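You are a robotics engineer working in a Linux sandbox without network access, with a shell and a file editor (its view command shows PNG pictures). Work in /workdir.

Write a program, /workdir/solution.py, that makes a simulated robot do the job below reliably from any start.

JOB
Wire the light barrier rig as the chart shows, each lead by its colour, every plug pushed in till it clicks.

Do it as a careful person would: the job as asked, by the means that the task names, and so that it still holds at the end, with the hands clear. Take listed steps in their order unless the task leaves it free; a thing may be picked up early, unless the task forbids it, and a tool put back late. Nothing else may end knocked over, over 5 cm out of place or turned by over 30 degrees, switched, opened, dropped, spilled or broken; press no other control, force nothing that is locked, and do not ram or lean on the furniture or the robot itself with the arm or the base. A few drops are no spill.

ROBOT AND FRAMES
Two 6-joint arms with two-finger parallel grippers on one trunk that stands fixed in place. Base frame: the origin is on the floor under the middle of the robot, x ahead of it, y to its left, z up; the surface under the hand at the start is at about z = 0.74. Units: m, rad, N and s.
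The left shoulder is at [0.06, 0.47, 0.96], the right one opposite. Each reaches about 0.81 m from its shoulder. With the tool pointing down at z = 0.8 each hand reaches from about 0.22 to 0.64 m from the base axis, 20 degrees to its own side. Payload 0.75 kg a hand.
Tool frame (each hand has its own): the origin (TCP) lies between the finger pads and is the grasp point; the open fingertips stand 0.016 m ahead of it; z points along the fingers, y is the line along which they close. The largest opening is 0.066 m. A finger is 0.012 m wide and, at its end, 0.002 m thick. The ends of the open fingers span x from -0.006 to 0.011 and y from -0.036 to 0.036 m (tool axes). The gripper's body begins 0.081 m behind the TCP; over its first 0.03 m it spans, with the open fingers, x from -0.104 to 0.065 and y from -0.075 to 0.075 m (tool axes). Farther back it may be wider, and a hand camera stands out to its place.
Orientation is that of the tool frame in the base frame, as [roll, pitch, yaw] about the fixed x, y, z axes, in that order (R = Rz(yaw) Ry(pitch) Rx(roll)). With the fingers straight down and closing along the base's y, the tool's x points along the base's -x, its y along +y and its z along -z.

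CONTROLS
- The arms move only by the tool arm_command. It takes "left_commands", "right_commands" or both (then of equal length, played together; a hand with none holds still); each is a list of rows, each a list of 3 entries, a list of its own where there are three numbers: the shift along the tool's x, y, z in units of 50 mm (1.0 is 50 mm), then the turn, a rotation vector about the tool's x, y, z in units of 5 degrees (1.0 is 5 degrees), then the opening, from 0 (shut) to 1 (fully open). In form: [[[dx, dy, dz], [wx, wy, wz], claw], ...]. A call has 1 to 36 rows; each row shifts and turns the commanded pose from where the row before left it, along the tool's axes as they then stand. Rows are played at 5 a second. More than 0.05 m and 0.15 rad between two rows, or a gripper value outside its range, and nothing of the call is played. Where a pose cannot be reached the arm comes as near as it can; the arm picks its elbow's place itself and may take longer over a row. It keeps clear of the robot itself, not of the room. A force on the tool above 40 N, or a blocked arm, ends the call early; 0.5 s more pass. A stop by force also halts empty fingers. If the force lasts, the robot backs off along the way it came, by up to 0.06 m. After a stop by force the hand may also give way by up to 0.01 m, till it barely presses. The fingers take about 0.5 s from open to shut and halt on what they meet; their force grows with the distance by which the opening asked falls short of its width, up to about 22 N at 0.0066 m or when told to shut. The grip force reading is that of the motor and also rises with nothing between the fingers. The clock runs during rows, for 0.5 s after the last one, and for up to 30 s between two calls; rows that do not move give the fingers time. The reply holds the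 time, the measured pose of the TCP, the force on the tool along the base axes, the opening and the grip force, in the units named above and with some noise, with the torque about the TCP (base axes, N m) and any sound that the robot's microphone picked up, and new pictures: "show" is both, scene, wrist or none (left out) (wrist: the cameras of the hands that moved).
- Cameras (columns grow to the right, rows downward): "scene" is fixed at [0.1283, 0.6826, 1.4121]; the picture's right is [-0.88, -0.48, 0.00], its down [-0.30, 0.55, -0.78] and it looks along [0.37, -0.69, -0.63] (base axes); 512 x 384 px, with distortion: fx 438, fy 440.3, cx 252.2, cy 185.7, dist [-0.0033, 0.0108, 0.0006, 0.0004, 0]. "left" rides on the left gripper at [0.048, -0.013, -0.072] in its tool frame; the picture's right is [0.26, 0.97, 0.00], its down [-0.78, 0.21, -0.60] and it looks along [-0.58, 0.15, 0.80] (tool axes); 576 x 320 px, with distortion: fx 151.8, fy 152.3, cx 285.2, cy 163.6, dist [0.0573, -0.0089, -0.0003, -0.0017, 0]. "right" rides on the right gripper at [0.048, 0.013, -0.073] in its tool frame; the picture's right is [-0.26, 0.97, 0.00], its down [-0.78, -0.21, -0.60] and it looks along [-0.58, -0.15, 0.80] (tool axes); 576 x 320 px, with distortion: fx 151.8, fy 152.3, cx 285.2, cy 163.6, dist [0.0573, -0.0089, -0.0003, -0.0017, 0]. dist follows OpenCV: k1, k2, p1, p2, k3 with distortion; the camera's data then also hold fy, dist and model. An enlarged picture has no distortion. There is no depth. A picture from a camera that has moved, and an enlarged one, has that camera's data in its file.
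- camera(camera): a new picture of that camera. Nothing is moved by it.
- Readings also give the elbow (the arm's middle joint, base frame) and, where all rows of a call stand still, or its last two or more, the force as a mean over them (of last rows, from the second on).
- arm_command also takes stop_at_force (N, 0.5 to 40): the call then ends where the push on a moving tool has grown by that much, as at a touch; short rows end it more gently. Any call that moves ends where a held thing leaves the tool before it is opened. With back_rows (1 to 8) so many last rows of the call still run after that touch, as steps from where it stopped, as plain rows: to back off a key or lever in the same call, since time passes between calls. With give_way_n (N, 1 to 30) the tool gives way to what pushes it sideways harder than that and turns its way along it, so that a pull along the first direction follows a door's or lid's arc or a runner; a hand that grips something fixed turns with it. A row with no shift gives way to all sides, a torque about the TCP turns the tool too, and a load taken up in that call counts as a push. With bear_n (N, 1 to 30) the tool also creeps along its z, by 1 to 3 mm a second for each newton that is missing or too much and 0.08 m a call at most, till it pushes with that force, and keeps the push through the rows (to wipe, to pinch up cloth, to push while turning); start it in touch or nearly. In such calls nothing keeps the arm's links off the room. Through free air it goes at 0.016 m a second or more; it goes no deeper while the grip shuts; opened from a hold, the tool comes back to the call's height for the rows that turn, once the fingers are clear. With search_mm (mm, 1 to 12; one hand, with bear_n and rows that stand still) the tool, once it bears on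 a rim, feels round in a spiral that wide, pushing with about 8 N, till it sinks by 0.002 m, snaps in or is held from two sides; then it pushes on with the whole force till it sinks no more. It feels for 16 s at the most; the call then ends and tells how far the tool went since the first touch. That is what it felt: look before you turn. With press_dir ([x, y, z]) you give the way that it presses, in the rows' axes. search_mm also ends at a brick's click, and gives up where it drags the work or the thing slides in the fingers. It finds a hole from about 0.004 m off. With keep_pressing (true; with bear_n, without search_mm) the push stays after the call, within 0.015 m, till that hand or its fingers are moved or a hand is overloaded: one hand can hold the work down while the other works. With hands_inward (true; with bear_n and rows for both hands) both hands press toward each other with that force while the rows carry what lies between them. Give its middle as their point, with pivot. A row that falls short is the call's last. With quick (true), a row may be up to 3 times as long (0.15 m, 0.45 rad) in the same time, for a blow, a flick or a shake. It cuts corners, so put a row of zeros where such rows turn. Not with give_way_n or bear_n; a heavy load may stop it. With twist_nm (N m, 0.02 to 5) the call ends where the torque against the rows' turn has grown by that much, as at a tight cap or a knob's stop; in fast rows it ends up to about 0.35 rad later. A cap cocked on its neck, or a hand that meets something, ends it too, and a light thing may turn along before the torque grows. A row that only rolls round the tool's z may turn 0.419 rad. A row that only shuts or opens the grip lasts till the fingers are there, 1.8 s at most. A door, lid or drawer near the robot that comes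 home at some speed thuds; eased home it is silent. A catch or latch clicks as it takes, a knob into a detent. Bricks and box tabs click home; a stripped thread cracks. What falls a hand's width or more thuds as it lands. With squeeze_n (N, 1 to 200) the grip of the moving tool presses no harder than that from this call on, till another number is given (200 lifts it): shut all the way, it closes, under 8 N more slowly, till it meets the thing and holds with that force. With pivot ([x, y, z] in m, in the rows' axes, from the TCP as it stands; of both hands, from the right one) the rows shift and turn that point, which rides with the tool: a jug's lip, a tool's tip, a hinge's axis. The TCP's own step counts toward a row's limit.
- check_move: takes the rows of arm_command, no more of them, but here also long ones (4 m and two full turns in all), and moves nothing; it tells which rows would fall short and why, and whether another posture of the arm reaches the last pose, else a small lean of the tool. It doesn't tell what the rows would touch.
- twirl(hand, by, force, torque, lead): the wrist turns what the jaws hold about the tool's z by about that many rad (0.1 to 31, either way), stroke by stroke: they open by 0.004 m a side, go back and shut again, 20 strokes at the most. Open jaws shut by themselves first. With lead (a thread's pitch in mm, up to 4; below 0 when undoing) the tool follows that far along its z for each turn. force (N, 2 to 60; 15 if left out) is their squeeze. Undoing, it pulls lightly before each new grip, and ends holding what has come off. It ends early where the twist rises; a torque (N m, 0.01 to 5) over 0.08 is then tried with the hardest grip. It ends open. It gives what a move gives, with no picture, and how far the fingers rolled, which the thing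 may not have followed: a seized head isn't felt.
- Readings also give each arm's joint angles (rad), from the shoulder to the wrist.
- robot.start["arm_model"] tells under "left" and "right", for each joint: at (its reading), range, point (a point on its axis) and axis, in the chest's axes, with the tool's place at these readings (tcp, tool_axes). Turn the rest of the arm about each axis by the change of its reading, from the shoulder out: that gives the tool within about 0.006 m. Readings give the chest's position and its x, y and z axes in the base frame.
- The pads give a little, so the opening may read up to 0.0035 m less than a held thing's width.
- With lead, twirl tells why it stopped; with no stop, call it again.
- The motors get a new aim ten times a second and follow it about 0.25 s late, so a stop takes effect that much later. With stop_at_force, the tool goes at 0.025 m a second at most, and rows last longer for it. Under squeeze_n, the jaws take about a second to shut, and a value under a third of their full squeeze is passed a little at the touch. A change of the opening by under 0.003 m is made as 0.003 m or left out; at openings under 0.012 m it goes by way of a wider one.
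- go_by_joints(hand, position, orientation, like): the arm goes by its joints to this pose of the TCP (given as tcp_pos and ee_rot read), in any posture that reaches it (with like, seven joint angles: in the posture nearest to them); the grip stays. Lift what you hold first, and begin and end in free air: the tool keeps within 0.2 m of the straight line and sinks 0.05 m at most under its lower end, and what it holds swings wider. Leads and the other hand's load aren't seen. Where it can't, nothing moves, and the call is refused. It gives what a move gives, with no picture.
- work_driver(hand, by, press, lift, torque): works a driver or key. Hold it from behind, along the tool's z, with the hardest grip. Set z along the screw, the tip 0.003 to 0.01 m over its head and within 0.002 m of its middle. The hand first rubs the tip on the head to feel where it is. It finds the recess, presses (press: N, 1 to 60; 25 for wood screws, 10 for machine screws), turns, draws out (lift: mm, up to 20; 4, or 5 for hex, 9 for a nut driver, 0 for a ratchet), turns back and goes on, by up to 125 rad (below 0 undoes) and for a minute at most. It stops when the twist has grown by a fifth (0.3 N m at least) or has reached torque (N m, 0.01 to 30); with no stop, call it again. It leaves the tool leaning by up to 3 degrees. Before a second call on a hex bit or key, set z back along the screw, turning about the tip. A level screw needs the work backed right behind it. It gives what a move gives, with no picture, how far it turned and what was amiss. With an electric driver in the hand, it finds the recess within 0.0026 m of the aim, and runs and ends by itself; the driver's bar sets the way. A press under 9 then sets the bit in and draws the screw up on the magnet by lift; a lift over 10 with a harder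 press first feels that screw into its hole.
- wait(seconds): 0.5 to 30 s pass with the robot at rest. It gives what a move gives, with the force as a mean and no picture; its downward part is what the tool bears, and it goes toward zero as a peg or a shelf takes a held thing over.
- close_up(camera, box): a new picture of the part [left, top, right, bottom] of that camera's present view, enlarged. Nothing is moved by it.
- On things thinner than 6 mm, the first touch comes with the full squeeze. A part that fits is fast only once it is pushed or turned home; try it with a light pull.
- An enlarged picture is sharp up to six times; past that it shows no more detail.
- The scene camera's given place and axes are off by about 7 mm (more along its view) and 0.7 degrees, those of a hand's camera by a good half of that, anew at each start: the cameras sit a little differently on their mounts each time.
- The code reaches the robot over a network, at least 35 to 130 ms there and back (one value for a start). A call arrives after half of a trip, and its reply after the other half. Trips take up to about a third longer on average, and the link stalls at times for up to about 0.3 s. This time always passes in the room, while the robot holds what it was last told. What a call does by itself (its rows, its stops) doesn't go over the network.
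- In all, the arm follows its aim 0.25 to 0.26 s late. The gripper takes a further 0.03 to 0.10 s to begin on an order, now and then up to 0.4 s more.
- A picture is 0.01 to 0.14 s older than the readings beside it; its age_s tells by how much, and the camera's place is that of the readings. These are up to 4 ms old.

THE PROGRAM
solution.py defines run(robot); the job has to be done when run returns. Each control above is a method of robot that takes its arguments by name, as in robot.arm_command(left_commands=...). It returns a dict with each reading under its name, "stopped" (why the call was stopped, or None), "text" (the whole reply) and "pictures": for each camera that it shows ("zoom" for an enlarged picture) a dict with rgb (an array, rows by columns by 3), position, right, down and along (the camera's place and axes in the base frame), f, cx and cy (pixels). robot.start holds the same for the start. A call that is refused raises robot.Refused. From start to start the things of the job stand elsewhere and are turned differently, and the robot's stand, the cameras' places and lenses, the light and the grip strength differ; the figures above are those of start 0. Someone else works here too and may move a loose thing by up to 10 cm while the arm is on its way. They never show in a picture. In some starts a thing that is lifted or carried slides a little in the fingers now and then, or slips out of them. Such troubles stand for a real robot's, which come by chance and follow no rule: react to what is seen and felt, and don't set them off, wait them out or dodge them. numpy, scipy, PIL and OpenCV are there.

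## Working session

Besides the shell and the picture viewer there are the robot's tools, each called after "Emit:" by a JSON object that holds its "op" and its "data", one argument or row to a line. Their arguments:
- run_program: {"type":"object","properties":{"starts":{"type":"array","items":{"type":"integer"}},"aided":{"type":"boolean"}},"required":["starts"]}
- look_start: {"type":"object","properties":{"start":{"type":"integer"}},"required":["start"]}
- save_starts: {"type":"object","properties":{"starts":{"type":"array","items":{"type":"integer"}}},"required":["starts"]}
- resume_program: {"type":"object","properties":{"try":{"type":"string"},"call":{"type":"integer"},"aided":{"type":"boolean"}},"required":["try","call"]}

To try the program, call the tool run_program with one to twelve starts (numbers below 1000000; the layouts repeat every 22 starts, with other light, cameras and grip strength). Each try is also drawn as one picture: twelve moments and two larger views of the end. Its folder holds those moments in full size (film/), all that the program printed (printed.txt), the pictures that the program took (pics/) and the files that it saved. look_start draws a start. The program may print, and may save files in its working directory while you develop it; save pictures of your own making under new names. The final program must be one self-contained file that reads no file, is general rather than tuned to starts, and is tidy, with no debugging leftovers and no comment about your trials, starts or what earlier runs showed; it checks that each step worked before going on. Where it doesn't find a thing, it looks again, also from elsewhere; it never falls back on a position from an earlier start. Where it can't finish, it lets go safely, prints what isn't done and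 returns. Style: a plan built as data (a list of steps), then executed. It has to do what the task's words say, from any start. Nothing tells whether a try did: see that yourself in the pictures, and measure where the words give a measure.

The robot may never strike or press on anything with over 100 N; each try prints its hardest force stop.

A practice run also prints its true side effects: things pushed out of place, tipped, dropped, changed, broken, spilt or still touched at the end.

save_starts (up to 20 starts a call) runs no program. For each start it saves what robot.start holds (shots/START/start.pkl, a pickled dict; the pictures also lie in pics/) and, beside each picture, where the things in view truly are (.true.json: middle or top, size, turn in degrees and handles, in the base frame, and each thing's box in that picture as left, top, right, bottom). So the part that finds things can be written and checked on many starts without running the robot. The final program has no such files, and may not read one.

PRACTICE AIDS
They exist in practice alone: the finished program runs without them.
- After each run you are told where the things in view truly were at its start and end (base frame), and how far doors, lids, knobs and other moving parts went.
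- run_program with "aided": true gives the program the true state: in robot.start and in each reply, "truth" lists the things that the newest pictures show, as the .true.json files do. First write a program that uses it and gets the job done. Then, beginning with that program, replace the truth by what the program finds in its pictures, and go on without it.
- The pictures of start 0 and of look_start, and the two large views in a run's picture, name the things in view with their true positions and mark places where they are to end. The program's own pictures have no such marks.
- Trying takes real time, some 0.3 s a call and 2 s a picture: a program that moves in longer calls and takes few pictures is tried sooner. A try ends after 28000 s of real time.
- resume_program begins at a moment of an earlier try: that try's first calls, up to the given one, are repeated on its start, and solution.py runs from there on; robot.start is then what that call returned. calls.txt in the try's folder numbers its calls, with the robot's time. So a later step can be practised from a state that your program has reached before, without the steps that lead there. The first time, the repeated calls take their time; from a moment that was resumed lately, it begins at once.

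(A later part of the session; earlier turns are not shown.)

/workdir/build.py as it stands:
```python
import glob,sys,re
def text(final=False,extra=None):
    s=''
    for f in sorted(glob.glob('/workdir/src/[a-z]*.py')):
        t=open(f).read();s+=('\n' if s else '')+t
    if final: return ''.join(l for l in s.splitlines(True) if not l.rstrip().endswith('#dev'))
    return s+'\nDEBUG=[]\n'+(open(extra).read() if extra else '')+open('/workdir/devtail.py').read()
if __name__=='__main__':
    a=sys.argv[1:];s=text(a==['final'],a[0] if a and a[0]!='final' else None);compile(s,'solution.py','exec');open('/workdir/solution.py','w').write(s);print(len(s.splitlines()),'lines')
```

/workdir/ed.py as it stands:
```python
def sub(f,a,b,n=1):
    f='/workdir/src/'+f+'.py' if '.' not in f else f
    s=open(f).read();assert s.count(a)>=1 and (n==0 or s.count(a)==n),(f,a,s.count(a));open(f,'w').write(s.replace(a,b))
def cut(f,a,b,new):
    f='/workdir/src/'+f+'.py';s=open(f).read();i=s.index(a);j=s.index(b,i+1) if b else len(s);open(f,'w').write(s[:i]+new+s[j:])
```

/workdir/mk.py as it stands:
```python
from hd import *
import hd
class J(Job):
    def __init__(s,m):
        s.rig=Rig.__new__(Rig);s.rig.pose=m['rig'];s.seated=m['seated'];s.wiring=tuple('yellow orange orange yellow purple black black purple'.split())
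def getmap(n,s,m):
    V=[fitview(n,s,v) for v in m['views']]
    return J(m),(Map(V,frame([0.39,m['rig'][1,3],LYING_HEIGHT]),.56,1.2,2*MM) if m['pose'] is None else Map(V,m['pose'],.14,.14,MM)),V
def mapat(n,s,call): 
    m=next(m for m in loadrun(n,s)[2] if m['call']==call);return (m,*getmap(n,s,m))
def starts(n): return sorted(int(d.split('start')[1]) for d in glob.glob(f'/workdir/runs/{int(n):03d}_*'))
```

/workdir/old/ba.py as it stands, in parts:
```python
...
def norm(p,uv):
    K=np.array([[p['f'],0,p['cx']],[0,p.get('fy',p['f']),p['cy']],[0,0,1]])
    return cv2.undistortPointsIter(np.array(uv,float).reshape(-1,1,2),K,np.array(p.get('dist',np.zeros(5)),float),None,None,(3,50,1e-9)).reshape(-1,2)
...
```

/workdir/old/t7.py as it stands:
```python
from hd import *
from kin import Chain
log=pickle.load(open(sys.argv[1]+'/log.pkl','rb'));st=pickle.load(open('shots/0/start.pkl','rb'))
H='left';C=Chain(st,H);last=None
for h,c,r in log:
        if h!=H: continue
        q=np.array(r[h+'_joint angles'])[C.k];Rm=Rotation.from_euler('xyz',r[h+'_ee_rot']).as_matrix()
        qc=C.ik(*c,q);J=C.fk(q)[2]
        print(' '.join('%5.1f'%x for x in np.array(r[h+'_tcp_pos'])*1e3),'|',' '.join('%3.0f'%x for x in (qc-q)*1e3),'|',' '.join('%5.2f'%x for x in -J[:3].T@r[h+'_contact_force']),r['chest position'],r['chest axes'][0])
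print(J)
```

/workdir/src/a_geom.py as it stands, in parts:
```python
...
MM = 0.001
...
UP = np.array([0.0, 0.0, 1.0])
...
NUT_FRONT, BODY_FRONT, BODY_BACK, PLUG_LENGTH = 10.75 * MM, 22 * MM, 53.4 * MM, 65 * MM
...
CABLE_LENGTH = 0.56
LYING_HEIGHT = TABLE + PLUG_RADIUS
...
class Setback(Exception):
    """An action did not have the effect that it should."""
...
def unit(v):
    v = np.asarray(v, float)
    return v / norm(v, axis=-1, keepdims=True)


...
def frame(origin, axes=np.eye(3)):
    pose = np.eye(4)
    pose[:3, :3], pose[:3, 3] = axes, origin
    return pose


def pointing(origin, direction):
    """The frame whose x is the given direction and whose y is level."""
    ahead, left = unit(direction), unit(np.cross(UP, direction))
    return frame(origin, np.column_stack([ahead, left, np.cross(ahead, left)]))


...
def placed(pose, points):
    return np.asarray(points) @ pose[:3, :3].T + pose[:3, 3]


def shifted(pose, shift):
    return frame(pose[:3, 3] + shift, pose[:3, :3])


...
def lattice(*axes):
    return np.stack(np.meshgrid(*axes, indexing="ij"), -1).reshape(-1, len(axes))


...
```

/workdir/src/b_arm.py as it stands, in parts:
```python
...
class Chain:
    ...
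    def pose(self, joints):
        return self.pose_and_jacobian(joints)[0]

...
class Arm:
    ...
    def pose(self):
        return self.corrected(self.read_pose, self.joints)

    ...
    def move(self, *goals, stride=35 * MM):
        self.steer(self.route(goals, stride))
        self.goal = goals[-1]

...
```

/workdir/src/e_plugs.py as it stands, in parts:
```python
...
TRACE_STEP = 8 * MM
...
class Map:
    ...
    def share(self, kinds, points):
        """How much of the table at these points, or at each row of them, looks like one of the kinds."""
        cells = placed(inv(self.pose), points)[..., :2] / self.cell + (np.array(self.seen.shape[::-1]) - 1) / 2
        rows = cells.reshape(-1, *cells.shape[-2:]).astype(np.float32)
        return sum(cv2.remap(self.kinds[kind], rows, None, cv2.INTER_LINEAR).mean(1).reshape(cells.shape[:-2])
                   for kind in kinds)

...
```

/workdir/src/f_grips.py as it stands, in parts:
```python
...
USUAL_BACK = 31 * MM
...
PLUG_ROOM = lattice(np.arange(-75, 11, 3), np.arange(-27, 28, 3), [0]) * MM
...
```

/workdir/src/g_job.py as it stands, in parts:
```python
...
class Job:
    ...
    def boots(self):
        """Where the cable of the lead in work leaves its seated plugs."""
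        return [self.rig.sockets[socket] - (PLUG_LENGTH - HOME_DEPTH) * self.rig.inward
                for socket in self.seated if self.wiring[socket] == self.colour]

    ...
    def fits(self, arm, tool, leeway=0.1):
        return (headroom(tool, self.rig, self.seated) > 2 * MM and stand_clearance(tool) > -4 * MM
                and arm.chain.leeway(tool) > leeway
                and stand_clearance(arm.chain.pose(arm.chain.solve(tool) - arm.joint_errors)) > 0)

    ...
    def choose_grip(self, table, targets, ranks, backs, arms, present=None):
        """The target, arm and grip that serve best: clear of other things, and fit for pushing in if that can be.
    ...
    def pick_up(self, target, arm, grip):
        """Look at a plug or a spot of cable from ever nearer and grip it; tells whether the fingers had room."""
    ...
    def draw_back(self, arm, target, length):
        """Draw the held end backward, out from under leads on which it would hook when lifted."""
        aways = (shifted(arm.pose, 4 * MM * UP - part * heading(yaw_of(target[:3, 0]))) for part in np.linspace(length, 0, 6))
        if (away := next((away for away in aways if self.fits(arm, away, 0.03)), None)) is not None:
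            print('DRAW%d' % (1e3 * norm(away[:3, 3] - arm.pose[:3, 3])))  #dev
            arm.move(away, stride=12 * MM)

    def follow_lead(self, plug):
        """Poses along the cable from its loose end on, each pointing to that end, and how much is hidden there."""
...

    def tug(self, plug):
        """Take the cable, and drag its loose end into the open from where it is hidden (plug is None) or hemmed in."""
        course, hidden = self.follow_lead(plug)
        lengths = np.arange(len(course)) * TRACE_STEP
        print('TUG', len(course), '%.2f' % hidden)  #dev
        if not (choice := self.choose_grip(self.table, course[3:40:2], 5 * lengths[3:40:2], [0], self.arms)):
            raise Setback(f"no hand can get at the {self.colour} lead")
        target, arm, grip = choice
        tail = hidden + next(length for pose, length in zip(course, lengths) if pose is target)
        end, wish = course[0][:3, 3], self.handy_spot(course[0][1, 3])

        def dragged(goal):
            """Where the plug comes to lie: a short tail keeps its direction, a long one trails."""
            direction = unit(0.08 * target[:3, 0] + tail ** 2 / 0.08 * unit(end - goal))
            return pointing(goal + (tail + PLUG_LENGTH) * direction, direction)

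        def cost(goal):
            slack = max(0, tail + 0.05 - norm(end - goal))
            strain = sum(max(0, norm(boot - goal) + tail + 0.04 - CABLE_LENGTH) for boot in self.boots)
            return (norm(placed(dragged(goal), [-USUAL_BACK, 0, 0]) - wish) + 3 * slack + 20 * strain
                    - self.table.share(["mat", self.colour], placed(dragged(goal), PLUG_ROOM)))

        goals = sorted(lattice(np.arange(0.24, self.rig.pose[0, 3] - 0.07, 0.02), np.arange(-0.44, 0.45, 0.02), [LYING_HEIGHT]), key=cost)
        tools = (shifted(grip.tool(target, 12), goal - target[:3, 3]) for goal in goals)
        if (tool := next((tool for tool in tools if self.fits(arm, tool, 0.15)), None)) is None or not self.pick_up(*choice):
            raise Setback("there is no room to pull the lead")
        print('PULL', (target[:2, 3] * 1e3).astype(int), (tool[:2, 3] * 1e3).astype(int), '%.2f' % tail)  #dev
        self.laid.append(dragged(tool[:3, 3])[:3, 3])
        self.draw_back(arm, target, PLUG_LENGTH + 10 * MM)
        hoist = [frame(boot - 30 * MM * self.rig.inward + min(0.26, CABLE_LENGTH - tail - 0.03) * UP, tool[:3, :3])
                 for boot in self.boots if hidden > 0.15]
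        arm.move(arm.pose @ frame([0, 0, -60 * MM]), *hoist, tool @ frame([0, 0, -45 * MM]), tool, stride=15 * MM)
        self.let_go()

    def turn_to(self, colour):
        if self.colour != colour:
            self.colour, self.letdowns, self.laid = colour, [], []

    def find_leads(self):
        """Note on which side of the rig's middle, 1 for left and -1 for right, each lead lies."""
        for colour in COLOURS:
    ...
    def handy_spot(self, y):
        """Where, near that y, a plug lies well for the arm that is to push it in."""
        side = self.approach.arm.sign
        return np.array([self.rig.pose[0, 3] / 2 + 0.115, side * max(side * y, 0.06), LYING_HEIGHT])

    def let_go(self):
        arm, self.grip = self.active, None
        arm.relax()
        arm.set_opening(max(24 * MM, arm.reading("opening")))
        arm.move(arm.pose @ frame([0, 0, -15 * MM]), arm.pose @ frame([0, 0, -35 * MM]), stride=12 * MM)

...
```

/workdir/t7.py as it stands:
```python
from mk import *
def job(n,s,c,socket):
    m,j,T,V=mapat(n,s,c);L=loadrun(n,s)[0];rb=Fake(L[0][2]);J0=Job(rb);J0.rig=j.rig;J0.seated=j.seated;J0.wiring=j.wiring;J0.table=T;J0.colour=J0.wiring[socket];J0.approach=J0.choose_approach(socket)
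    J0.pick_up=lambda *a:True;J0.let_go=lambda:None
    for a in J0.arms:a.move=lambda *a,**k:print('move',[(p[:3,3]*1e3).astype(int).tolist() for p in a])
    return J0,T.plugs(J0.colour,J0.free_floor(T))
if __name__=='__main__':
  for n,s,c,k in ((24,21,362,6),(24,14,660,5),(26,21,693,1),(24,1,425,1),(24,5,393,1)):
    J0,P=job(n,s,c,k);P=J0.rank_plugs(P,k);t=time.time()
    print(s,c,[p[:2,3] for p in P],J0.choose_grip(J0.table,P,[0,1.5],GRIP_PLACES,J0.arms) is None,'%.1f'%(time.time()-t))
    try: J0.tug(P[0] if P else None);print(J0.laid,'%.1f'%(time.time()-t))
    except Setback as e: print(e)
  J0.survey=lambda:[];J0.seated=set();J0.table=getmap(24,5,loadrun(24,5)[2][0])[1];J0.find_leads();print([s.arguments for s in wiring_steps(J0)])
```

```bash
cd /workdir && python - <<'EOF'
from ed import *
cut('g_job','    def tug(','    def turn_to','''    def tug(self, plug):
        """Take the cable, and drag its loose end into the open from where it is hemmed in, or hidden (plug is None).

        An end that hangs far over the table's edge is first hoisted up above its seated twin.
        """
        course, hidden = self.follow_lead(plug)
        lengths = np.arange(len(course)) * TRACE_STEP
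        print('TUG', len(course), '%.2f' % hidden)  #dev
        if not (choice := self.choose_grip(self.table, course[3:40:2], 5 * lengths[3:40:2], [0], self.arms)):
            raise Setback(f"no hand can get at the {self.colour} lead")
        target, arm, grip = choice
        tail = hidden + next(length for pose, length in zip(course, lengths) if pose is target)
        end, hoist = course[0][:3, 3], []
        if self.boots and hidden > 0.12:
            end = np.r_[(self.boots[0] - 0.1 * self.rig.inward)[:2], LYING_HEIGHT]
            top = self.boots[0] - 0.03 * self.rig.inward + np.clip(CABLE_LENGTH - tail - 0.03, 0.08, 0.26) * UP
            hoist = [frame(top, grip.tool(target)[:3, :3])]
        tool, landing = self.plan_drag(*choice, end, tail)
        if not self.pick_up(*choice):
            raise Setback("the fingers have no room at the cable")
        print('PULL', (target[:2, 3] * 1e3).astype(int), (tool[:2, 3] * 1e3).astype(int), '%.2f' % tail)  #dev
        self.laid.append(landing)
        self.draw_back(arm, target, PLUG_LENGTH + 10 * MM)
        arm.move(arm.pose @ frame([0, 0, -60 * MM]), *hoist, tool @ frame([0, 0, -45 * MM]), tool, stride=15 * MM)
        self.let_go()

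    def plan_drag(self, target, arm, grip, end, tail):
        """Where to take a hand that holds the cable, tail away from its end, and where the plug then lands."""
        def dragged(goal):
            """A short tail keeps its direction, a long one trails."""
            direction = unit(target[:3, 0] + (tail / 0.08) ** 2 * unit(end - goal))
            return pointing(goal + (tail + PLUG_LENGTH) * direction, direction)

        def cost(goal):
            slack = max(0, tail + 0.05 - norm(end - goal))
            strain = sum(max(0, norm(boot - goal) + tail + 0.04 - CABLE_LENGTH) for boot in self.boots)
            return (norm(placed(dragged(goal), [-USUAL_BACK, 0, 0]) - self.handy_spot(end[1])) + 3 * slack + 20 * strain
                    - self.table.share(["mat", self.colour], placed(dragged(goal), PLUG_ROOM)))

        goals = lattice(np.arange(0.24, self.rig.pose[0, 3] - 0.07, 0.02), np.arange(-0.44, 0.45, 0.02), [LYING_HEIGHT])
        for goal in sorted(goals, key=cost):
            if self.fits(arm, tool := shifted(grip.tool(target, 12), goal - target[:3, 3]), 0.15):
                return tool, dragged(goal)[:3, 3]
        raise Setback("there is no room to pull the lead")

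''')
EOF
python t7.py | sed -n 8,24p; python build.py
```

```text
[array([0.359, 0.052, 0.747])] 0.6
14 660 [] True 0.0
TUG 46 0.19
  grip right cost 1.35 [ 0. 30.  0.  0.] clutter 0.01
PULL [ 197 -207] [248  20] 0.22
DRAW75
move [[404, -124, 1059]]
move [[330, -124, 1115], [382, -185, 1036], [270, 20, 807], [248, 20, 768]]
[array([ 0.298, -0.255,  0.747])] 0.4
21 693 [] True 0.0
TUG 34 0.29
  grip left cost 1.42 [ 0. 30.  0.  0.] clutter 0.02
PULL [206 218] [348 299] 0.31
DRAW75
move [[375, 179, 1091]]
move [[301, 184, 1147], [387, 131, 994], [370, 297, 807], [348, 299, 768]]
[array([ 0.266, -0.07 ,  0.747])] 0.3
1603 lines
```

Emit:
{"op": "run_program", "data": {
  "starts": [46,53,55,56,59,60,61,62,48,57,45,58]
}}

```text
start 46: the program ran to its end; ended at 642 s after 621 calls; force stops 1, the hardest at 40 N; side effects: none; picture: runs/027_start46/film.png
truly, at the start (base frame, m): yellow lead middle [0.274, 0.247, 0.743]; yellow plug middle [0.266, 0.087, 0.747], turned 178.0 degrees; yellow plug middle [0.312, 0.091, 0.747], turned 15.0 degrees; orange lead middle [0.311, -0.272, 0.745]; orange plug middle [0.38, -0.125, 0.747], turned -33.0 degrees; orange plug middle [0.417, -0.154, 0.747], turned -35.0 degrees; black lead middle [0.339, 0.178, 0.743]; black plug middle [0.369, 0.019, 0.747], turned -161.0 degrees; black plug middle [0.405, 0.047, 0.747], turned -145.0 degrees; purple lead middle [0.298, -0.263, 0.744]; purple plug middle [0.276, -0.099, 0.747], turned 12.0 degrees; purple plug middle [0.317, -0.111, 0.747], turned 6.0 degrees; wiring chart middle [0.68, 0.01, 0.873], turned -89.0 degrees
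truly, at the end (base frame, m): yellow lead middle [0.359, 0.176, 0.752]; yellow plug middle [0.495, 0.034, 0.774], turned 111.0 degrees; yellow plug middle [0.495, 0.325, 0.775], turned -102.0 degrees; orange lead middle [0.341, 0.153, 0.758]; orange plug middle [0.495, 0.082, 0.776], turned 86.0 degrees; orange plug middle [0.494, 0.205, 0.776], turned 95.0 degrees; black lead middle [0.346, -0.092, 0.753]; black plug middle [0.495, -0.185, 0.775], turned 97.0 degrees; black plug middle [0.495, -0.062, 0.776], turned -98.0 degrees; purple lead middle [0.359, -0.142, 0.756]; purple plug middle [0.495, -0.013, 0.777], turned 108.0 degrees; purple plug middle [0.495, -0.305, 0.776], turned -89.0 degrees

start 53: the program ran to its end; ended at 615 s after 542 calls; force stops 0; side effects: none; picture: runs/027_start53/film.png
truly, at the start (base frame, m): yellow lead middle [0.275, 0.315, 0.742]; yellow plug middle [0.324, 0.163, 0.747], turned -155.0 degrees; yellow plug middle [0.365, 0.184, 0.747], turned -155.0 degrees; orange lead middle [0.49, -0.333, 0.743]; orange plug middle [0.441, -0.181, 0.747], turned -178.0 degrees; orange plug middle [0.486, -0.173, 0.747], turned 18.0 degrees; black lead middle [0.5, 0.198, 0.743]; black plug middle [0.415, 0.068, 0.747], turned 133.0 degrees; black plug middle [0.453, 0.043, 0.747], turned 144.0 degrees; purple lead middle [0.393, -0.348, 0.743]; purple plug middle [0.329, -0.201, 0.747], turned -172.0 degrees; purple plug middle [0.373, -0.189, 0.747], turned 23.0 degrees
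truly, at the end (base frame, m): yellow lead middle [0.408, 0.178, 0.754]; yellow plug middle [0.545, 0.034, 0.776], turned 95.0 degrees; yellow plug middle [0.545, 0.325, 0.776], turned 93.0 degrees; orange lead middle [0.394, 0.136, 0.766]; orange plug middle [0.545, 0.082, 0.776], turned -92.0 degrees; orange plug middle [0.545, 0.205, 0.776], turned -91.0 degrees; black lead middle [0.391, -0.135, 0.755]; black plug middle [0.546, -0.185, 0.776], turned -91.0 degrees; black plug middle [0.545, -0.062, 0.776], turned -93.0 degrees; purple lead middle [0.446, -0.165, 0.754]; purple plug middle [0.545, -0.014, 0.776], turned 90.0 degrees; purple plug middle [0.545, -0.305, 0.777], turned 107.0 degrees

start 55: the program ran to its end; ended at 602 s after 563 calls; force stops 0; side effects: none; picture: runs/027_start55/film.png
truly, at the start (base frame, m): yellow lead middle [0.399, 0.168, 0.743]; yellow plug middle [0.324, 0.026, 0.747], turned 153.0 degrees; yellow plug middle [0.368, 0.011, 0.747], turned -10.0 degrees; orange lead middle [0.498, -0.343, 0.743]; orange plug middle [0.458, -0.189, 0.747], turned 179.0 degrees; orange plug middle [0.504, -0.184, 0.747], turned 14.0 degrees; black lead middle [0.51, 0.295, 0.743]; black plug middle [0.47, 0.14, 0.747], turned 162.0 degrees; black plug middle [0.515, 0.135, 0.747], turned 166.0 degrees; purple lead middle [0.296, -0.237, 0.743]; purple plug middle [0.299, -0.077, 0.747], turned 163.0 degrees; purple plug middle [0.344, -0.085, 0.747], turned -2.0 degrees
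truly, at the end (base frame, m): yellow lead middle [0.478, 0.232, 0.765]; yellow plug middle [0.545, 0.035, 0.776], turned 89.0 degrees; yellow plug middle [0.545, 0.325, 0.776], turned 92.0 degrees; orange lead middle [0.391, 0.145, 0.753]; orange plug middle [0.544, 0.205, 0.776], turned -89.0 degrees; orange plug middle [0.545, 0.082, 0.776], turned 83.0 degrees; black lead middle [0.39, -0.119, 0.757]; black plug middle [0.545, -0.185, 0.776], turned -89.0 degrees; black plug middle [0.545, -0.062, 0.776], turned -92.0 degrees; purple lead middle [0.411, -0.174, 0.758]; purple plug middle [0.545, -0.014, 0.776], turned 90.0 degrees; purple plug middle [0.544, -0.306, 0.777], turned -113.0 degrees

start 56: the program ran to its end; ended at 670 s after 584 calls; force stops 0; side effects: none; picture: runs/027_start56/film.png
truly, at the start (base frame, m): yellow lead middle [0.275, 0.248, 0.743]; yellow plug middle [0.284, 0.088, 0.747], turned 5.0 degrees; orange lead middle [0.468, -0.179, 0.743]; orange plug middle [0.401, -0.04, 0.747], turned -157.0 degrees; orange plug middle [0.441, -0.019, 0.747], turned 31.0 degrees; black lead middle [0.49, 0.225, 0.743]; black plug middle [0.431, 0.09, 0.747], turned 124.0 degrees; black plug middle [0.468, 0.064, 0.747], turned 141.0 degrees; purple lead middle [0.309, -0.209, 0.743]; purple plug middle [0.279, -0.052, 0.747], turned 175.0 degrees; purple plug middle [0.325, -0.05, 0.747], turned 10.0 degrees; wiring chart middle [0.737, -0.003, 0.873], turned -80.0 degrees
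truly, at the end (base frame, m): yellow lead middle [0.413, 0.238, 0.757]; yellow plug middle [0.495, 0.084, 0.776], turned -99.0 degrees; yellow plug middle [0.495, 0.375, 0.776], turned -51.0 degrees; orange lead middle [0.345, 0.222, 0.757]; orange plug middle [0.494, 0.255, 0.777], turned 91.0 degrees; orange plug middle [0.495, 0.132, 0.776], turned 87.0 degrees; black lead middle [0.347, -0.05, 0.763]; black plug middle [0.495, -0.136, 0.777], turned -75.0 degrees; black plug middle [0.495, -0.012, 0.776], turned -89.0 degrees; purple lead middle [0.358, -0.107, 0.754]; purple plug middle [0.495, 0.036, 0.776], turned 90.0 degrees; purple plug middle [0.495, -0.255, 0.776], turned 88.0 degrees

start 59: the program ran to its end; ended at 1097 s after 938 calls; force stops 0; side effects: none; picture: runs/027_start59/film.png
truly, at the start (base frame, m): yellow lead middle [0.278, 0.322, 0.743]; yellow plug middle [0.317, 0.167, 0.747], turned -158.0 degrees; yellow plug middle [0.36, 0.185, 0.747], turned -158.0 degrees; orange lead middle [0.503, -0.305, 0.743]; orange plug middle [0.454, -0.153, 0.747], turned -178.0 degrees; orange plug middle [0.499, -0.146, 0.747], turned 17.0 degrees; black lead middle [0.435, 0.31, 0.743]; black plug middle [0.463, 0.152, 0.747], turned -173.0 degrees; black plug middle [0.507, 0.167, 0.747], turned -170.0 degrees; purple lead middle [0.279, -0.322, 0.743]; purple plug middle [0.317, -0.167, 0.747], turned -22.0 degrees; purple plug middle [0.36, -0.185, 0.747], turned -22.0 degrees
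truly, at the end (base frame, m): yellow lead middle [0.408, 0.18, 0.755]; yellow plug middle [0.545, 0.034, 0.776], turned 96.0 degrees; yellow plug middle [0.545, 0.325, 0.777], turned 80.0 degrees; orange lead middle [0.391, 0.153, 0.754]; orange plug middle [0.545, 0.205, 0.775], turned 85.0 degrees; orange plug middle [0.545, 0.082, 0.776], turned 91.0 degrees; black lead middle [0.39, -0.124, 0.754]; black plug middle [0.544, -0.185, 0.775], turned -100.0 degrees; black plug middle [0.545, -0.062, 0.776], turned -72.0 degrees; purple lead middle [0.316, -0.015, 0.701]; purple plug middle [0.545, -0.014, 0.776], turned 86.0 degrees; purple plug middle [0.233, -0.017, 0.485], turned 90.0 degrees

start 60: the program ran to its end; ended at 804 s after 753 calls; force stops 1, the hardest at 40 N; side effects: none; picture: runs/027_start60/film.png
truly, at the start (base frame, m): yellow lead middle [0.248, 0.353, 0.743]; yellow plug middle [0.285, 0.197, 0.747], turned -164.0 degrees; yellow plug middle [0.328, 0.215, 0.747], turned 33.0 degrees; orange lead middle [0.485, -0.22, 0.743]; orange plug middle [0.436, -0.078, 0.747], turned -158.0 degrees; orange plug middle [0.476, -0.058, 0.747], turned 31.0 degrees; black lead middle [0.458, 0.344, 0.743]; black plug middle [0.419, 0.189, 0.747], turned 163.0 degrees; black plug middle [0.465, 0.184, 0.747], turned 166.0 degrees; purple lead middle [0.291, -0.294, 0.743]; purple plug middle [0.285, -0.134, 0.747], turned 166.0 degrees; purple plug middle [0.331, -0.139, 0.747], turned 2.0 degrees
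truly, at the end (base frame, m): yellow lead middle [0.358, 0.18, 0.755]; yellow plug middle [0.495, 0.034, 0.776], turned 124.0 degrees; yellow plug middle [0.495, 0.325, 0.777], turned 56.0 degrees; orange lead middle [0.347, 0.161, 0.761]; orange plug middle [0.495, 0.205, 0.776], turned -90.0 degrees; orange plug middle [0.495, 0.082, 0.776], turned -87.0 degrees; black lead middle [0.34, -0.117, 0.754]; black plug middle [0.495, -0.185, 0.776], turned -93.0 degrees; black plug middle [0.495, -0.062, 0.774], turned 179.0 degrees; purple lead middle [0.358, -0.158, 0.754]; purple plug middle [0.495, -0.014, 0.776], turned 90.0 degrees; purple plug middle [0.495, -0.305, 0.776], turned -59.0 degrees

start 61: the program ran to its end; ended at 823 s after 717 calls; force stops 0; side effects: none; picture: runs/027_start61/film.png
truly, at the start (base frame, m): yellow lead middle [0.286, 0.11, 0.743]; yellow plug middle [0.262, -0.048, 0.747], turned 172.0 degrees; yellow plug middle [0.309, -0.048, 0.747], turned 10.0 degrees; orange lead middle [0.347, -0.283, 0.745]; orange plug middle [0.387, -0.128, 0.747], turned -22.0 degrees; orange plug middle [0.427, -0.145, 0.747], turned -24.0 degrees; black lead middle [0.468, 0.219, 0.743]; black plug middle [0.434, 0.067, 0.747], turned 153.0 degrees; black plug middle [0.479, 0.057, 0.747], turned 164.0 degrees; purple lead middle [0.336, -0.318, 0.744]; purple plug middle [0.286, -0.164, 0.747], turned 13.0 degrees; purple plug middle [0.332, -0.16, 0.748], turned -153.0 degrees; wiring chart middle [0.708, -0.033, 0.873], turned -101.0 degrees
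truly, at the end (base frame, m): yellow lead middle [0.385, 0.082, 0.759]; yellow plug middle [0.495, -0.066, 0.775], turned -105.0 degrees; yellow plug middle [0.495, 0.225, 0.776], turned -93.0 degrees; orange lead middle [0.342, 0.052, 0.756]; orange plug middle [0.495, 0.105, 0.776], turned 94.0 degrees; orange plug middle [0.495, -0.018, 0.776], turned 91.0 degrees; black lead middle [0.341, -0.231, 0.756]; black plug middle [0.495, -0.285, 0.776], turned -93.0 degrees; black plug middle [0.495, -0.162, 0.776], turned 94.0 degrees; purple lead middle [0.357, -0.258, 0.754]; purple plug middle [0.495, -0.114, 0.776], turned -92.0 degrees; purple plug middle [0.494, -0.404, 0.776], turned -100.0 degrees

start 62: the program ran to its end; ended at 685 s after 627 calls; force stops 0; side effects: none; picture: runs/027_start62/film.png
truly, at the start (base frame, m): yellow lead middle [0.304, 0.234, 0.743]; yellow plug middle [0.238, 0.089, 0.747], turned 156.0 degrees; yellow plug middle [0.282, 0.076, 0.747], turned -6.0 degrees; orange lead middle [0.44, -0.29, 0.743]; orange plug middle [0.378, -0.142, 0.747], turned -173.0 degrees; orange plug middle [0.423, -0.131, 0.747], turned 22.0 degrees; black lead middle [0.481, 0.227, 0.743]; black plug middle [0.43, 0.081, 0.747], turned 144.0 degrees; black plug middle [0.472, 0.065, 0.747], turned 156.0 degrees; purple lead middle [0.299, -0.168, 0.743]; purple plug middle [0.363, -0.021, 0.747], turned 141.0 degrees; purple plug middle [0.401, -0.045, 0.747], turned -24.0 degrees; wiring chart middle [0.736, 0.074, 0.873], turned -91.0 degrees
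truly, at the end (base frame, m): yellow lead middle [0.434, 0.136, 0.755]; yellow plug middle [0.495, -0.016, 0.776], turned -94.0 degrees; yellow plug middle [0.495, 0.275, 0.777], turned 71.0 degrees; orange lead middle [0.34, 0.095, 0.755]; orange plug middle [0.495, 0.155, 0.776], turned -90.0 degrees; orange plug middle [0.495, 0.032, 0.776], turned -75.0 degrees; black lead middle [0.341, -0.191, 0.766]; black plug middle [0.494, -0.234, 0.777], turned -80.0 degrees; black plug middle [0.495, -0.112, 0.777], turned 79.0 degrees; purple lead middle [0.358, -0.21, 0.754]; purple plug middle [0.495, -0.064, 0.776], turned -79.0 degrees; purple plug middle [0.495, -0.355, 0.776], turned -101.0 degrees

start 48: the program ran to its end; ended at 580 s after 554 calls; force stops 0; side effects: none; picture: runs/027_start48/film.png
truly, at the start (base frame, m): yellow lead middle [0.235, 0.14, 0.743]; yellow plug middle [0.258, -0.018, 0.747], turned -167.0 degrees; yellow plug middle [0.302, -0.005, 0.747], turned -174.0 degrees; orange lead middle [0.363, -0.254, 0.743]; orange plug middle [0.384, -0.093, 0.747], turned 146.0 degrees; orange plug middle [0.424, -0.116, 0.747], turned -26.0 degrees; black lead middle [0.365, 0.153, 0.743]; black plug middle [0.385, -0.006, 0.747], turned -176.0 degrees; black plug middle [0.429, 0.006, 0.747], turned -172.0 degrees; purple lead middle [0.307, -0.447, 0.743]; purple plug middle [0.275, -0.29, 0.747], turned 174.0 degrees; purple plug middle [0.321, -0.288, 0.747], turned 10.0 degrees; wiring chart middle [0.723, -0.13, 0.873], turned -88.0 degrees
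truly, at the end (base frame, m): yellow lead middle [0.413, 0.092, 0.76]; yellow plug middle [0.495, -0.066, 0.776], turned 92.0 degrees; yellow plug middle [0.495, 0.225, 0.776], turned -91.0 degrees; orange lead middle [0.342, 0.028, 0.754]; orange plug middle [0.495, 0.105, 0.775], turned -78.0 degrees; orange plug middle [0.495, -0.018, 0.776], turned 54.0 degrees; black lead middle [0.341, -0.233, 0.757]; black plug middle [0.495, -0.285, 0.777], turned -84.0 degrees; black plug middle [0.496, -0.162, 0.776], turned 92.0 degrees; purple lead middle [0.358, -0.259, 0.756]; purple plug middle [0.495, -0.114, 0.776], turned -91.0 degrees; purple plug middle [0.495, -0.405, 0.776], turned 115.0 degrees

start 57: the program ran to its end; ended at 645 s after 583 calls; force stops 0; side effects: none; picture: runs/027_start57/film.png
truly, at the start (base frame, m): yellow lead middle [0.328, 0.349, 0.743]; yellow plug middle [0.298, 0.187, 0.747], turned 34.0 degrees; yellow plug middle [0.348, 0.195, 0.748], turned -180.0 degrees; orange lead middle [0.334, -0.183, 0.743]; orange plug middle [0.401, -0.038, 0.747], turned 140.0 degrees; orange plug middle [0.439, -0.063, 0.747], turned -26.0 degrees; black lead middle [0.336, 0.328, 0.745]; black plug middle [0.398, 0.174, 0.747], turned 40.0 degrees; black plug middle [0.435, 0.211, 0.747], turned -157.0 degrees; purple lead middle [0.418, -0.087, 0.748]; purple plug middle [0.316, 0.033, 0.747], turned -153.0 degrees; purple plug middle [0.355, 0.056, 0.747], turned 36.0 degrees
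truly, at the end (base frame, m): yellow lead middle [0.412, 0.141, 0.759]; yellow plug middle [0.495, 0.034, 0.776], turned 96.0 degrees; yellow plug middle [0.495, 0.324, 0.776], turned -88.0 degrees; orange lead middle [0.34, 0.148, 0.758]; orange plug middle [0.495, 0.205, 0.776], turned -82.0 degrees; orange plug middle [0.495, 0.082, 0.776], turned 88.0 degrees; black lead middle [0.423, -0.023, 0.77]; black plug middle [0.495, -0.183, 0.776], turned -94.0 degrees; black plug middle [0.495, -0.062, 0.776], turned -93.0 degrees; purple lead middle [0.396, -0.167, 0.754]; purple plug middle [0.495, -0.014, 0.776], turned 83.0 degrees; purple plug middle [0.495, -0.305, 0.776], turned 90.0 degrees

start 45: the program ran to its end; ended at 631 s after 568 calls; force stops 0; side effects: none; picture: runs/027_start45/film.png
truly, at the start (base frame, m): yellow lead middle [0.246, 0.322, 0.743]; yellow plug middle [0.285, 0.167, 0.747], turned -163.0 degrees; yellow plug middle [0.327, 0.185, 0.747], turned 32.0 degrees; orange lead middle [0.357, -0.259, 0.744]; orange plug middle [0.425, -0.113, 0.748], turned 164.0 degrees; orange plug middle [0.452, -0.135, 0.748], turned -35.0 degrees; black lead middle [0.432, 0.205, 0.743]; black plug middle [0.437, 0.045, 0.747], turned 179.0 degrees; black plug middle [0.482, 0.053, 0.747], turned -178.0 degrees; purple lead middle [0.363, -0.114, 0.743]; purple plug middle [0.274, 0.019, 0.747], turned -160.0 degrees; purple plug middle [0.316, 0.039, 0.747], turned -155.0 degrees; wiring chart middle [0.743, -0.01, 0.873], turned -79.0 degrees
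truly, at the end (base frame, m): yellow lead middle [0.357, 0.18, 0.756]; yellow plug middle [0.495, 0.034, 0.776], turned -90.0 degrees; yellow plug middle [0.495, 0.325, 0.776], turned 61.0 degrees; orange lead middle [0.343, 0.155, 0.757]; orange plug middle [0.495, 0.082, 0.776], turned -92.0 degrees; orange plug middle [0.495, 0.205, 0.776], turned -90.0 degrees; black lead middle [0.34, -0.121, 0.755]; black plug middle [0.495, -0.185, 0.776], turned -93.0 degrees; black plug middle [0.495, -0.062, 0.776], turned 115.0 degrees; purple lead middle [0.412, -0.173, 0.756]; purple plug middle [0.495, -0.015, 0.776], turned 91.0 degrees; purple plug middle [0.495, -0.305, 0.776], turned 83.0 degrees

start 58: the program ran to its end; ended at 1141 s after 1001 calls; force stops 0; side effects: none; picture: runs/027_start58/film.png
truly, at the start (base frame, m): yellow lead middle [0.24, 0.297, 0.743]; yellow plug middle [0.215, 0.14, 0.747], turned 171.0 degrees; yellow plug middle [0.262, 0.139, 0.747], turned 9.0 degrees; orange lead middle [0.252, -0.252, 0.745]; orange plug middle [0.309, -0.111, 0.748], turned 159.0 degrees; orange plug middle [0.349, -0.118, 0.747], turned -1.0 degrees; black lead middle [0.434, 0.271, 0.743]; black plug middle [0.392, 0.122, 0.747], turned 149.0 degrees; black plug middle [0.435, 0.109, 0.747], turned 160.0 degrees; purple lead middle [0.239, -0.177, 0.745]; purple plug middle [0.218, -0.019, 0.747], turned 179.0 degrees; purple plug middle [0.262, -0.019, 0.747], turned 175.0 degrees; wiring chart middle [0.671, 0.047, 0.873], turned -85.0 degrees
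truly, at the end (base frame, m): yellow lead middle [0.386, 0.231, 0.77]; yellow plug middle [0.445, 0.034, 0.776], turned -98.0 degrees; yellow plug middle [0.445, 0.325, 0.776], turned 103.0 degrees; orange lead middle [0.291, 0.141, 0.753]; orange plug middle [0.445, 0.204, 0.776], turned 92.0 degrees; orange plug middle [0.445, 0.082, 0.776], turned 86.0 degrees; black lead middle [0.308, -0.117, 0.755]; black plug middle [0.446, -0.185, 0.776], turned -93.0 degrees; black plug middle [0.445, -0.062, 0.775], turned 96.0 degrees; purple lead middle [0.367, -0.183, 0.768]; purple plug middle [0.445, -0.014, 0.776], turned -89.0 degrees; purple plug middle [0.445, -0.305, 0.776], turned 85.0 degrees
```

```bash
cd /workdir; cp -r src old/src_027; python brief.py 27 | sed 's/SIDES \[1, -1, 1, -1\]//; s/real.*//' | cut -c1-330
```

```text
== 027_start45  m88  4p+ 7p+
6b r: m174 L25 lay(380,-75,-25) m198 R25 <snap>
5b r: m239 TUG 70 0.00 R0/0/0/0 PULL [392 -27] [282 -98] 0.07 DRAW75 m261 !lead_not_where_seen[263] 5b+ 3y+ 0y+
1o l: m392 TUG 68 0.00 R0/0/-8/0 PULL [ 286 -306] [ 440 -444] 0.31 DRAW75 m415 m425 R72/0/0/0 DRAW87 lay(365,45,25) m450 L31 <snap>
2o l: m492 R31 lay(395,0,-25) m516 L34 <snap> SEATED 8 END [568 t=631] 
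== 027_start46  m87  4p+
7p r: m133 R72/0/0/0 DRAW87 lay(350,15,25) m157 R34 DRAW29 JAM <40N> ![191] <LOST> EMPTY 7
7p r: m210 R31 DRAW46 <snap>
6b r: m251 R31/20/8/0 MISS <snap> 5b+ 3y+
0y l: m380 L28/20/-8/0 DRAW43 <snap>
1o l: m422 R22/0/0/0 lay(380,0,-50) m446 L46/0/0/0 c0.06 DRAW61 lay(440,135,25) m471 L34 <snap>
2o l: m509 R25 lay(395,0,-25) m533 L40 c0.05 <snap> HANGS 3 JAM HANGS 7 JAM SEATED 8 END [621 t=642] 
== 027_start48  m89  4p+
7p r: m137 R34 DRAW10 <snap>
6b r: m177 L22 lay(365,-90,-25) m201 R28 DRAW26 <snap> 5b+
3y r: m284 R16/0/-8/0 c0.06 lay(395,-45,-25) m309 R34 <snap>
0y l: m350 R46/0/0/0 c0.09 DRAW61 lay(425,-15,-25) m374 R43/0/0/0 DRAW58 lay(350,-30,-25) m398 L37 <snap>
1o l: m438 R28/0/0/0 lay(365,45,50) m462 L40 <snap> 2o+ SEATED 8 END [554 t=580] 
== 027_start53  m90 
4p r: m99 R34 <LOST> ![108] 4p+ 7p+
6b r: m199 L25 lay(410,-90,-50) m223 R25 <snap>
5b r: m263 R46/0/0/0 DRAW61 lay(425,-30,25) m287 R40 <snap> 3y+ 0y+
1o l: m405 R78/0/-8/0 DRAW55 lay(395,75,50) m430 L34 <snap>
2o l: m470 TUG 70 0.00 R0/0/0/0 PULL [ 406 -119] [281  57] 0.09 DRAW75 m493 L34 <snap> SEATED 8 END [542 t=615] 
== 027_start55  m87  4p+
7p r: m134 TUG 70 0.00 R0/0/8/0 PULL [452 -38] [ 344 -160] 0.07 DRAW75 m156 R34 <snap>
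6b r: m195 L22 lay(380,-60,-25) m219 R40 <snap>
5b r: m259 L37 lay(380,-60,0) mat0.95 m283 R46 c0.14 lay(455,-75,50) m307 R37 <snap> 3y+
0y l: m384 L34 DRAW49 <snap>
1o l: m425 R84/0/0/0 DRAW99 lay(410,75,50) m450 L34 <snap>
2o l: m490 R25 c0.07 lay(425,30,0) m514 L34 <snap> SEATED 8 END [563 t=602] 
== 027_start56  m89 
4p l: m98 R31 lay(395,75,25) m121 L34 MISS <snap>
7p r: m174 R34 c0.07 <snap>
6b r: m213 L25 lay(395,-105,-50) m237 R40 <snap>
5b r: m277 NOROOM TUG 70 0.00 NOROOM !fingers_have_no_room_c[281]
5b r: m290 NOROOM TUG 70 0.00 NOROOM !fingers_have_no_room_c[295]
5b r: m304 TUG 70 0.00 R0/-15/8/0 PULL [ 245 -107] [ 248 -317] 0.22 DRAW30 m327 R25 DRAW40 <snap> 3y+
0y l: m404 L40 DRAW55 <snap>
1o l: m444 R72/0/0/0 DRAW52 lay(395,75,50) m469 L34 <snap>
2o l: m509 R46/20/26/0 c0.08 lay(410,75,0) m535 L31 <snap> SEATED 8 END [584 t=670] 
== 027_start57  m91  4p+ 7p+
6b r: m180 L25 lay(350,0,-25) m204 R28 DRAW34 <snap>
5b r: m247 L25 lay(410,75,25) m271 R25 <snap>
3y l: m309 L34 c0.07 <snap>
0y l: m350 R25/20/8/0 c0.07 lay(395,75,25) m374 L34 WRIST 8.121136357903314 <snap>
1o l: m414 R31/0/0/0 lay(335,45,50) m438 L34 <snap>
2o l: m477 m487 TUG 70 0.00 L0/0/0/0 PULL [371   3] [281  37] 0.04 DRAW75 m510 R31 lay(395,0,-25) mat0.95 m534 L34 <snap> SEATED 8 END [583 t=645] 
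== 027_start58  m88 
4p r: m97 R25/20/26/0 lay(380,-30,50) m120 R34 <snap> 7p+
6b r: m198 L25 lay(335,-45,-50) m222 R25 <snap>
5b r: m262 m272 TUG 70 0.00 R0/0/0/0 PULL [320 -61] [ 342 -178] 0.09 DRAW60 m295 NOROOM TUG 70 0.00 R0/0/0/0 c0.05 PULL [ 344 -155] [ 361 -217] 0.04 DRAW75 <pop> m319 TUG 70 0.00 R0/0/0/0 c0.07 PULL [ 293 -326] [ 381 -437] 0.20 DRAW45 m341 TUG 28 0.00 NOROOM !fingers_have_no_room_c[343]
5b r: m352 TUG 29 0.00 R0/0/-8/0 !fingers_did_not_close_[360]
5b r: m372 TUG 29 0.00 R0/0/-17/0 !fingers_did_not_close_[380]
5b r: m392 TUG 28 0.00 R0/0/-8/0 c0.15 PULL [ 385 -348] [317 -36] 0.14 DRAW75 <pop> m414 L25 lay(380,15,25) m438 R19/20/17/0 lay(320,30,0) m462 R25 <snap>
3y l: m501 L16/0/-26/0 lay(380,90,-25) m525 L34 <snap>
0y l: m565 L40 !fingers_did_not_close_[573]
0y l: m585 L34 DRAW49 <snap>
1o l: m624 R34/0/0/0 DRAW49 lay(335,45,0) m649 L31 <snap>
2o l: m689 NOROOM TUG 70 0.00 R0/0/-17/0 PULL [250 -21] [ 267 -158] 0.12 DRAW15 m714 R72/0/0/0 DRAW87 lay(365,75,25) m738 L31 <snap> HANGS 3 JAM EMPTY 4 EMPTY 6
4p r: m819 m829 TUG 45 0.20 R0/0/0/0 PULL [392 -92] [381 -77] 0.27 DRAW75 m853 m863 TUG 49 0.17 R0/0/0/0 PULL [373 -94] [361 -57] 0.26 DRAW75 m887 R37 <snap>
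6b r: m925 TUG 54 0.00 L0/0/0/0 PULL [342  25] [282  18] 0.04 DRAW75 m948 R25 <snap> SEATED 8 END [1001 t=1141] 
== 027_start59  m87 
4p r: m96 R34 <thud> <snap>
7p r: m136 m146 TUG 37 0.26 R0 PULL [297 -29] [ 477 -199] 0.32 DRAW75 !right_hand_cannot_reac[159]
7p r: m171 m181 TUG 44 0.21 L0/0/0/0 PULL [291 -11] [417 220] 0.26 DRAW75 !left_hand_cannot_reach[190]
7p r: m202 m212 TUG 38 0.26 L0 PULL [263 -12] [484 221] 0.28 DRAW75 !left_hand_cannot_reach[222]
7p r: m234 m244 TUG 26 0.35 R0/0/0/0 PULL [358 -14] [ 417 -118] 0.38 DRAW75 !right_hand_cannot_reac[253]
6b r: m265 L28 lay(395,-105,-50) m289 R25 <snap>
5b r: m329 L22/20/-8/0 lay(425,-60,0) m353 R84/0/0/0 DRAW99 lay(425,-90,25) m378 R40 MISS <snap> 3y+ 0y+
1o l: m511 NOROOM TUG 29 0.00 R0/0/0/0 PULL [ 461 -215] [379 -17] 0.02 DRAW75 m536 L28/20/-8/0 <snap>
2o l: m575 R25 lay(425,30,0) m599 L37 <snap> EMPTY 7
7p r: m656 m666 TUG 40 0.24 R0/0/0/0 PULL [297  -7] [ 477 -219] 0.31 DRAW75 !right_hand_cannot_reac[677]
7p r: m689 m699 TUG 39 0.25 L0/0/0/0 PULL [288  -1] [477 200] 0.30 DRAW75 !left_hand_cannot_reach[708]
7p r: m720 m730 TUG 39 0.25 L0/0/0/0 PULL [289  -3] [477 199] 0.30 DRAW75 !left_hand_cannot_reach[740]
7p r: m752 m762 TUG 39 0.25 L0/0/0/0 PULL [288   0] [477 199] 0.30 DRAW75 !left_hand_cannot_reach[772] EMPTY 7
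7p r: m801 m811 TUG 26 0.35 R0/0/0/0 PULL [357 -13] [ 457 -138] 0.38 DRAW75 !right_hand_cannot_reac[821]
7p r: m833 m843 TUG 40 0.24 L0/0/0/0 PULL [299  -5] [477 179] 0.31 DRAW75 !left_hand_cannot_reach[852]
7p r: m864 m874 TUG 40 0.24 L0/0/0/0 PULL [297  -3] [477 179] 0.31 DRAW75 !left_hand_cannot_reach[884]
7p r: m896 m906 TUG 39 0.25 L0/0/0/0 PULL [289  -4] [477 199] 0.30 DRAW75 !left_hand_cannot_reach[916] EMPTY 7 Not done: no plug is home in LAMP SEATED 7 END [938 t=1097] 
== 027_start60  m86 
4p r: m95 R34 MISS <snap>
7p r: m147 R34 DRAW49 <snap>
6b r: m188 L25 lay(350,-45,-50) m212 R25 <snap>
5b r: m251 L40 lay(350,15,25) m275 R25 <snap>
3y l: m317 L72/0/-8/0 c0.05 lay(395,120,-25) m341 L34 <snap>
0y l: m381 L72 DRAW87 lay(440,105,-25) m407 !lead_not_where_seen[409] 0y+
1o l: m461 NOROOM TUG 67 0.00 R0/-15/0/0 PULL [ 473 -124] [360 -36] 0.02 DRAW30 m490 m500 R72/20/-17/0 <40N> ![509]
1o l: m523 NOROOM TUG 69 0.00 R0/0/0/0 PULL [419 -97] [282   1] 0.04 DRAW75 m549 L25 !does_not_sit_right_in_[560] lay(410,135,0) 1o+
2o l: m625 m635 TUG 70 0.00 R0/0/0/0 !fingers_did_not_close_[643]
2o l: m655 R78/0/0/0 DRAW93 lay(395,30,0) m679 NOROOM TUG 70 0.00 L0/0/0/0 PULL [345   1] [321  97] 0.04 DRAW75 m704 L37 <snap> SEATED 8 END [753 t=804] 
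== 027_start61  m86  4p+
7p r: m137 NOROOM TUG 70 0.00 R0/0/0/0 PULL [ 347 -177] [ 281 -177] 0.06 DRAW75 m161 R46/0/0/0 c0.13 DRAW61 lay(410,-45,25) m185 R34 <snap>
6b r: m226 L25 lay(395,-90,-50) m250 R37 <snap>
5b r: m290 R40 <snap> 3y+
0y l: m367 R37 c0.10 lay(410,75,25) m390 L25 <LOST> ![400] 0y+
1o l: m452 TUG 68 0.00 R0/0/0/0 PULL [ 332 -231] [281  62] 0.09 DRAW75 m475 L72/0/0/0 DRAW87 lay(350,45,25) m500 L34 DRAW49 <snap>
2o r: m541 TUG 70 0.00 R0/0/0/0 PULL [ 323 -121] [281  57] 0.17 DRAW75 m564 R34 <snap> HANGS 6 JAM !does_not_go_home[629] HANGS 6 JAM !did_not_click[645] <pop> lay(410,-225,0) EMPTY 6
6b r: m666 R40 <snap> SEATED 8 END [717 t=823] 
== 027_start62  m86 
4p r: m95 R34 MISS <snap>
7p r: m147 R78/0/0/0 DRAW93 lay(410,0,25) m171 R34 <snap>
6b r: m212 L25 lay(380,-60,-50) m236 R40 <snap>
5b r: m276 L16/20/-35/0 lay(395,-30,25) m300 R25 <snap>
3y r: m341 L37/20/-17/0 lay(380,-60,-50) m365 R25 <snap>
0y l: m404 L34 DRAW49 <snap>
1o l: m446 R34/0/0/0 DRAW49 lay(365,45,25) m471 L34 <snap>
2o l: m509 TUG 70 0.00 R0/0/0/0 PULL [311 -73] [281  57] 0.15 DRAW60 m532 R72 DRAW87 lay(395,0,-25) m556 R31 lay(335,-30,-50) m579 L34 <snap> SEATED 8 END [627 t=685] 
```

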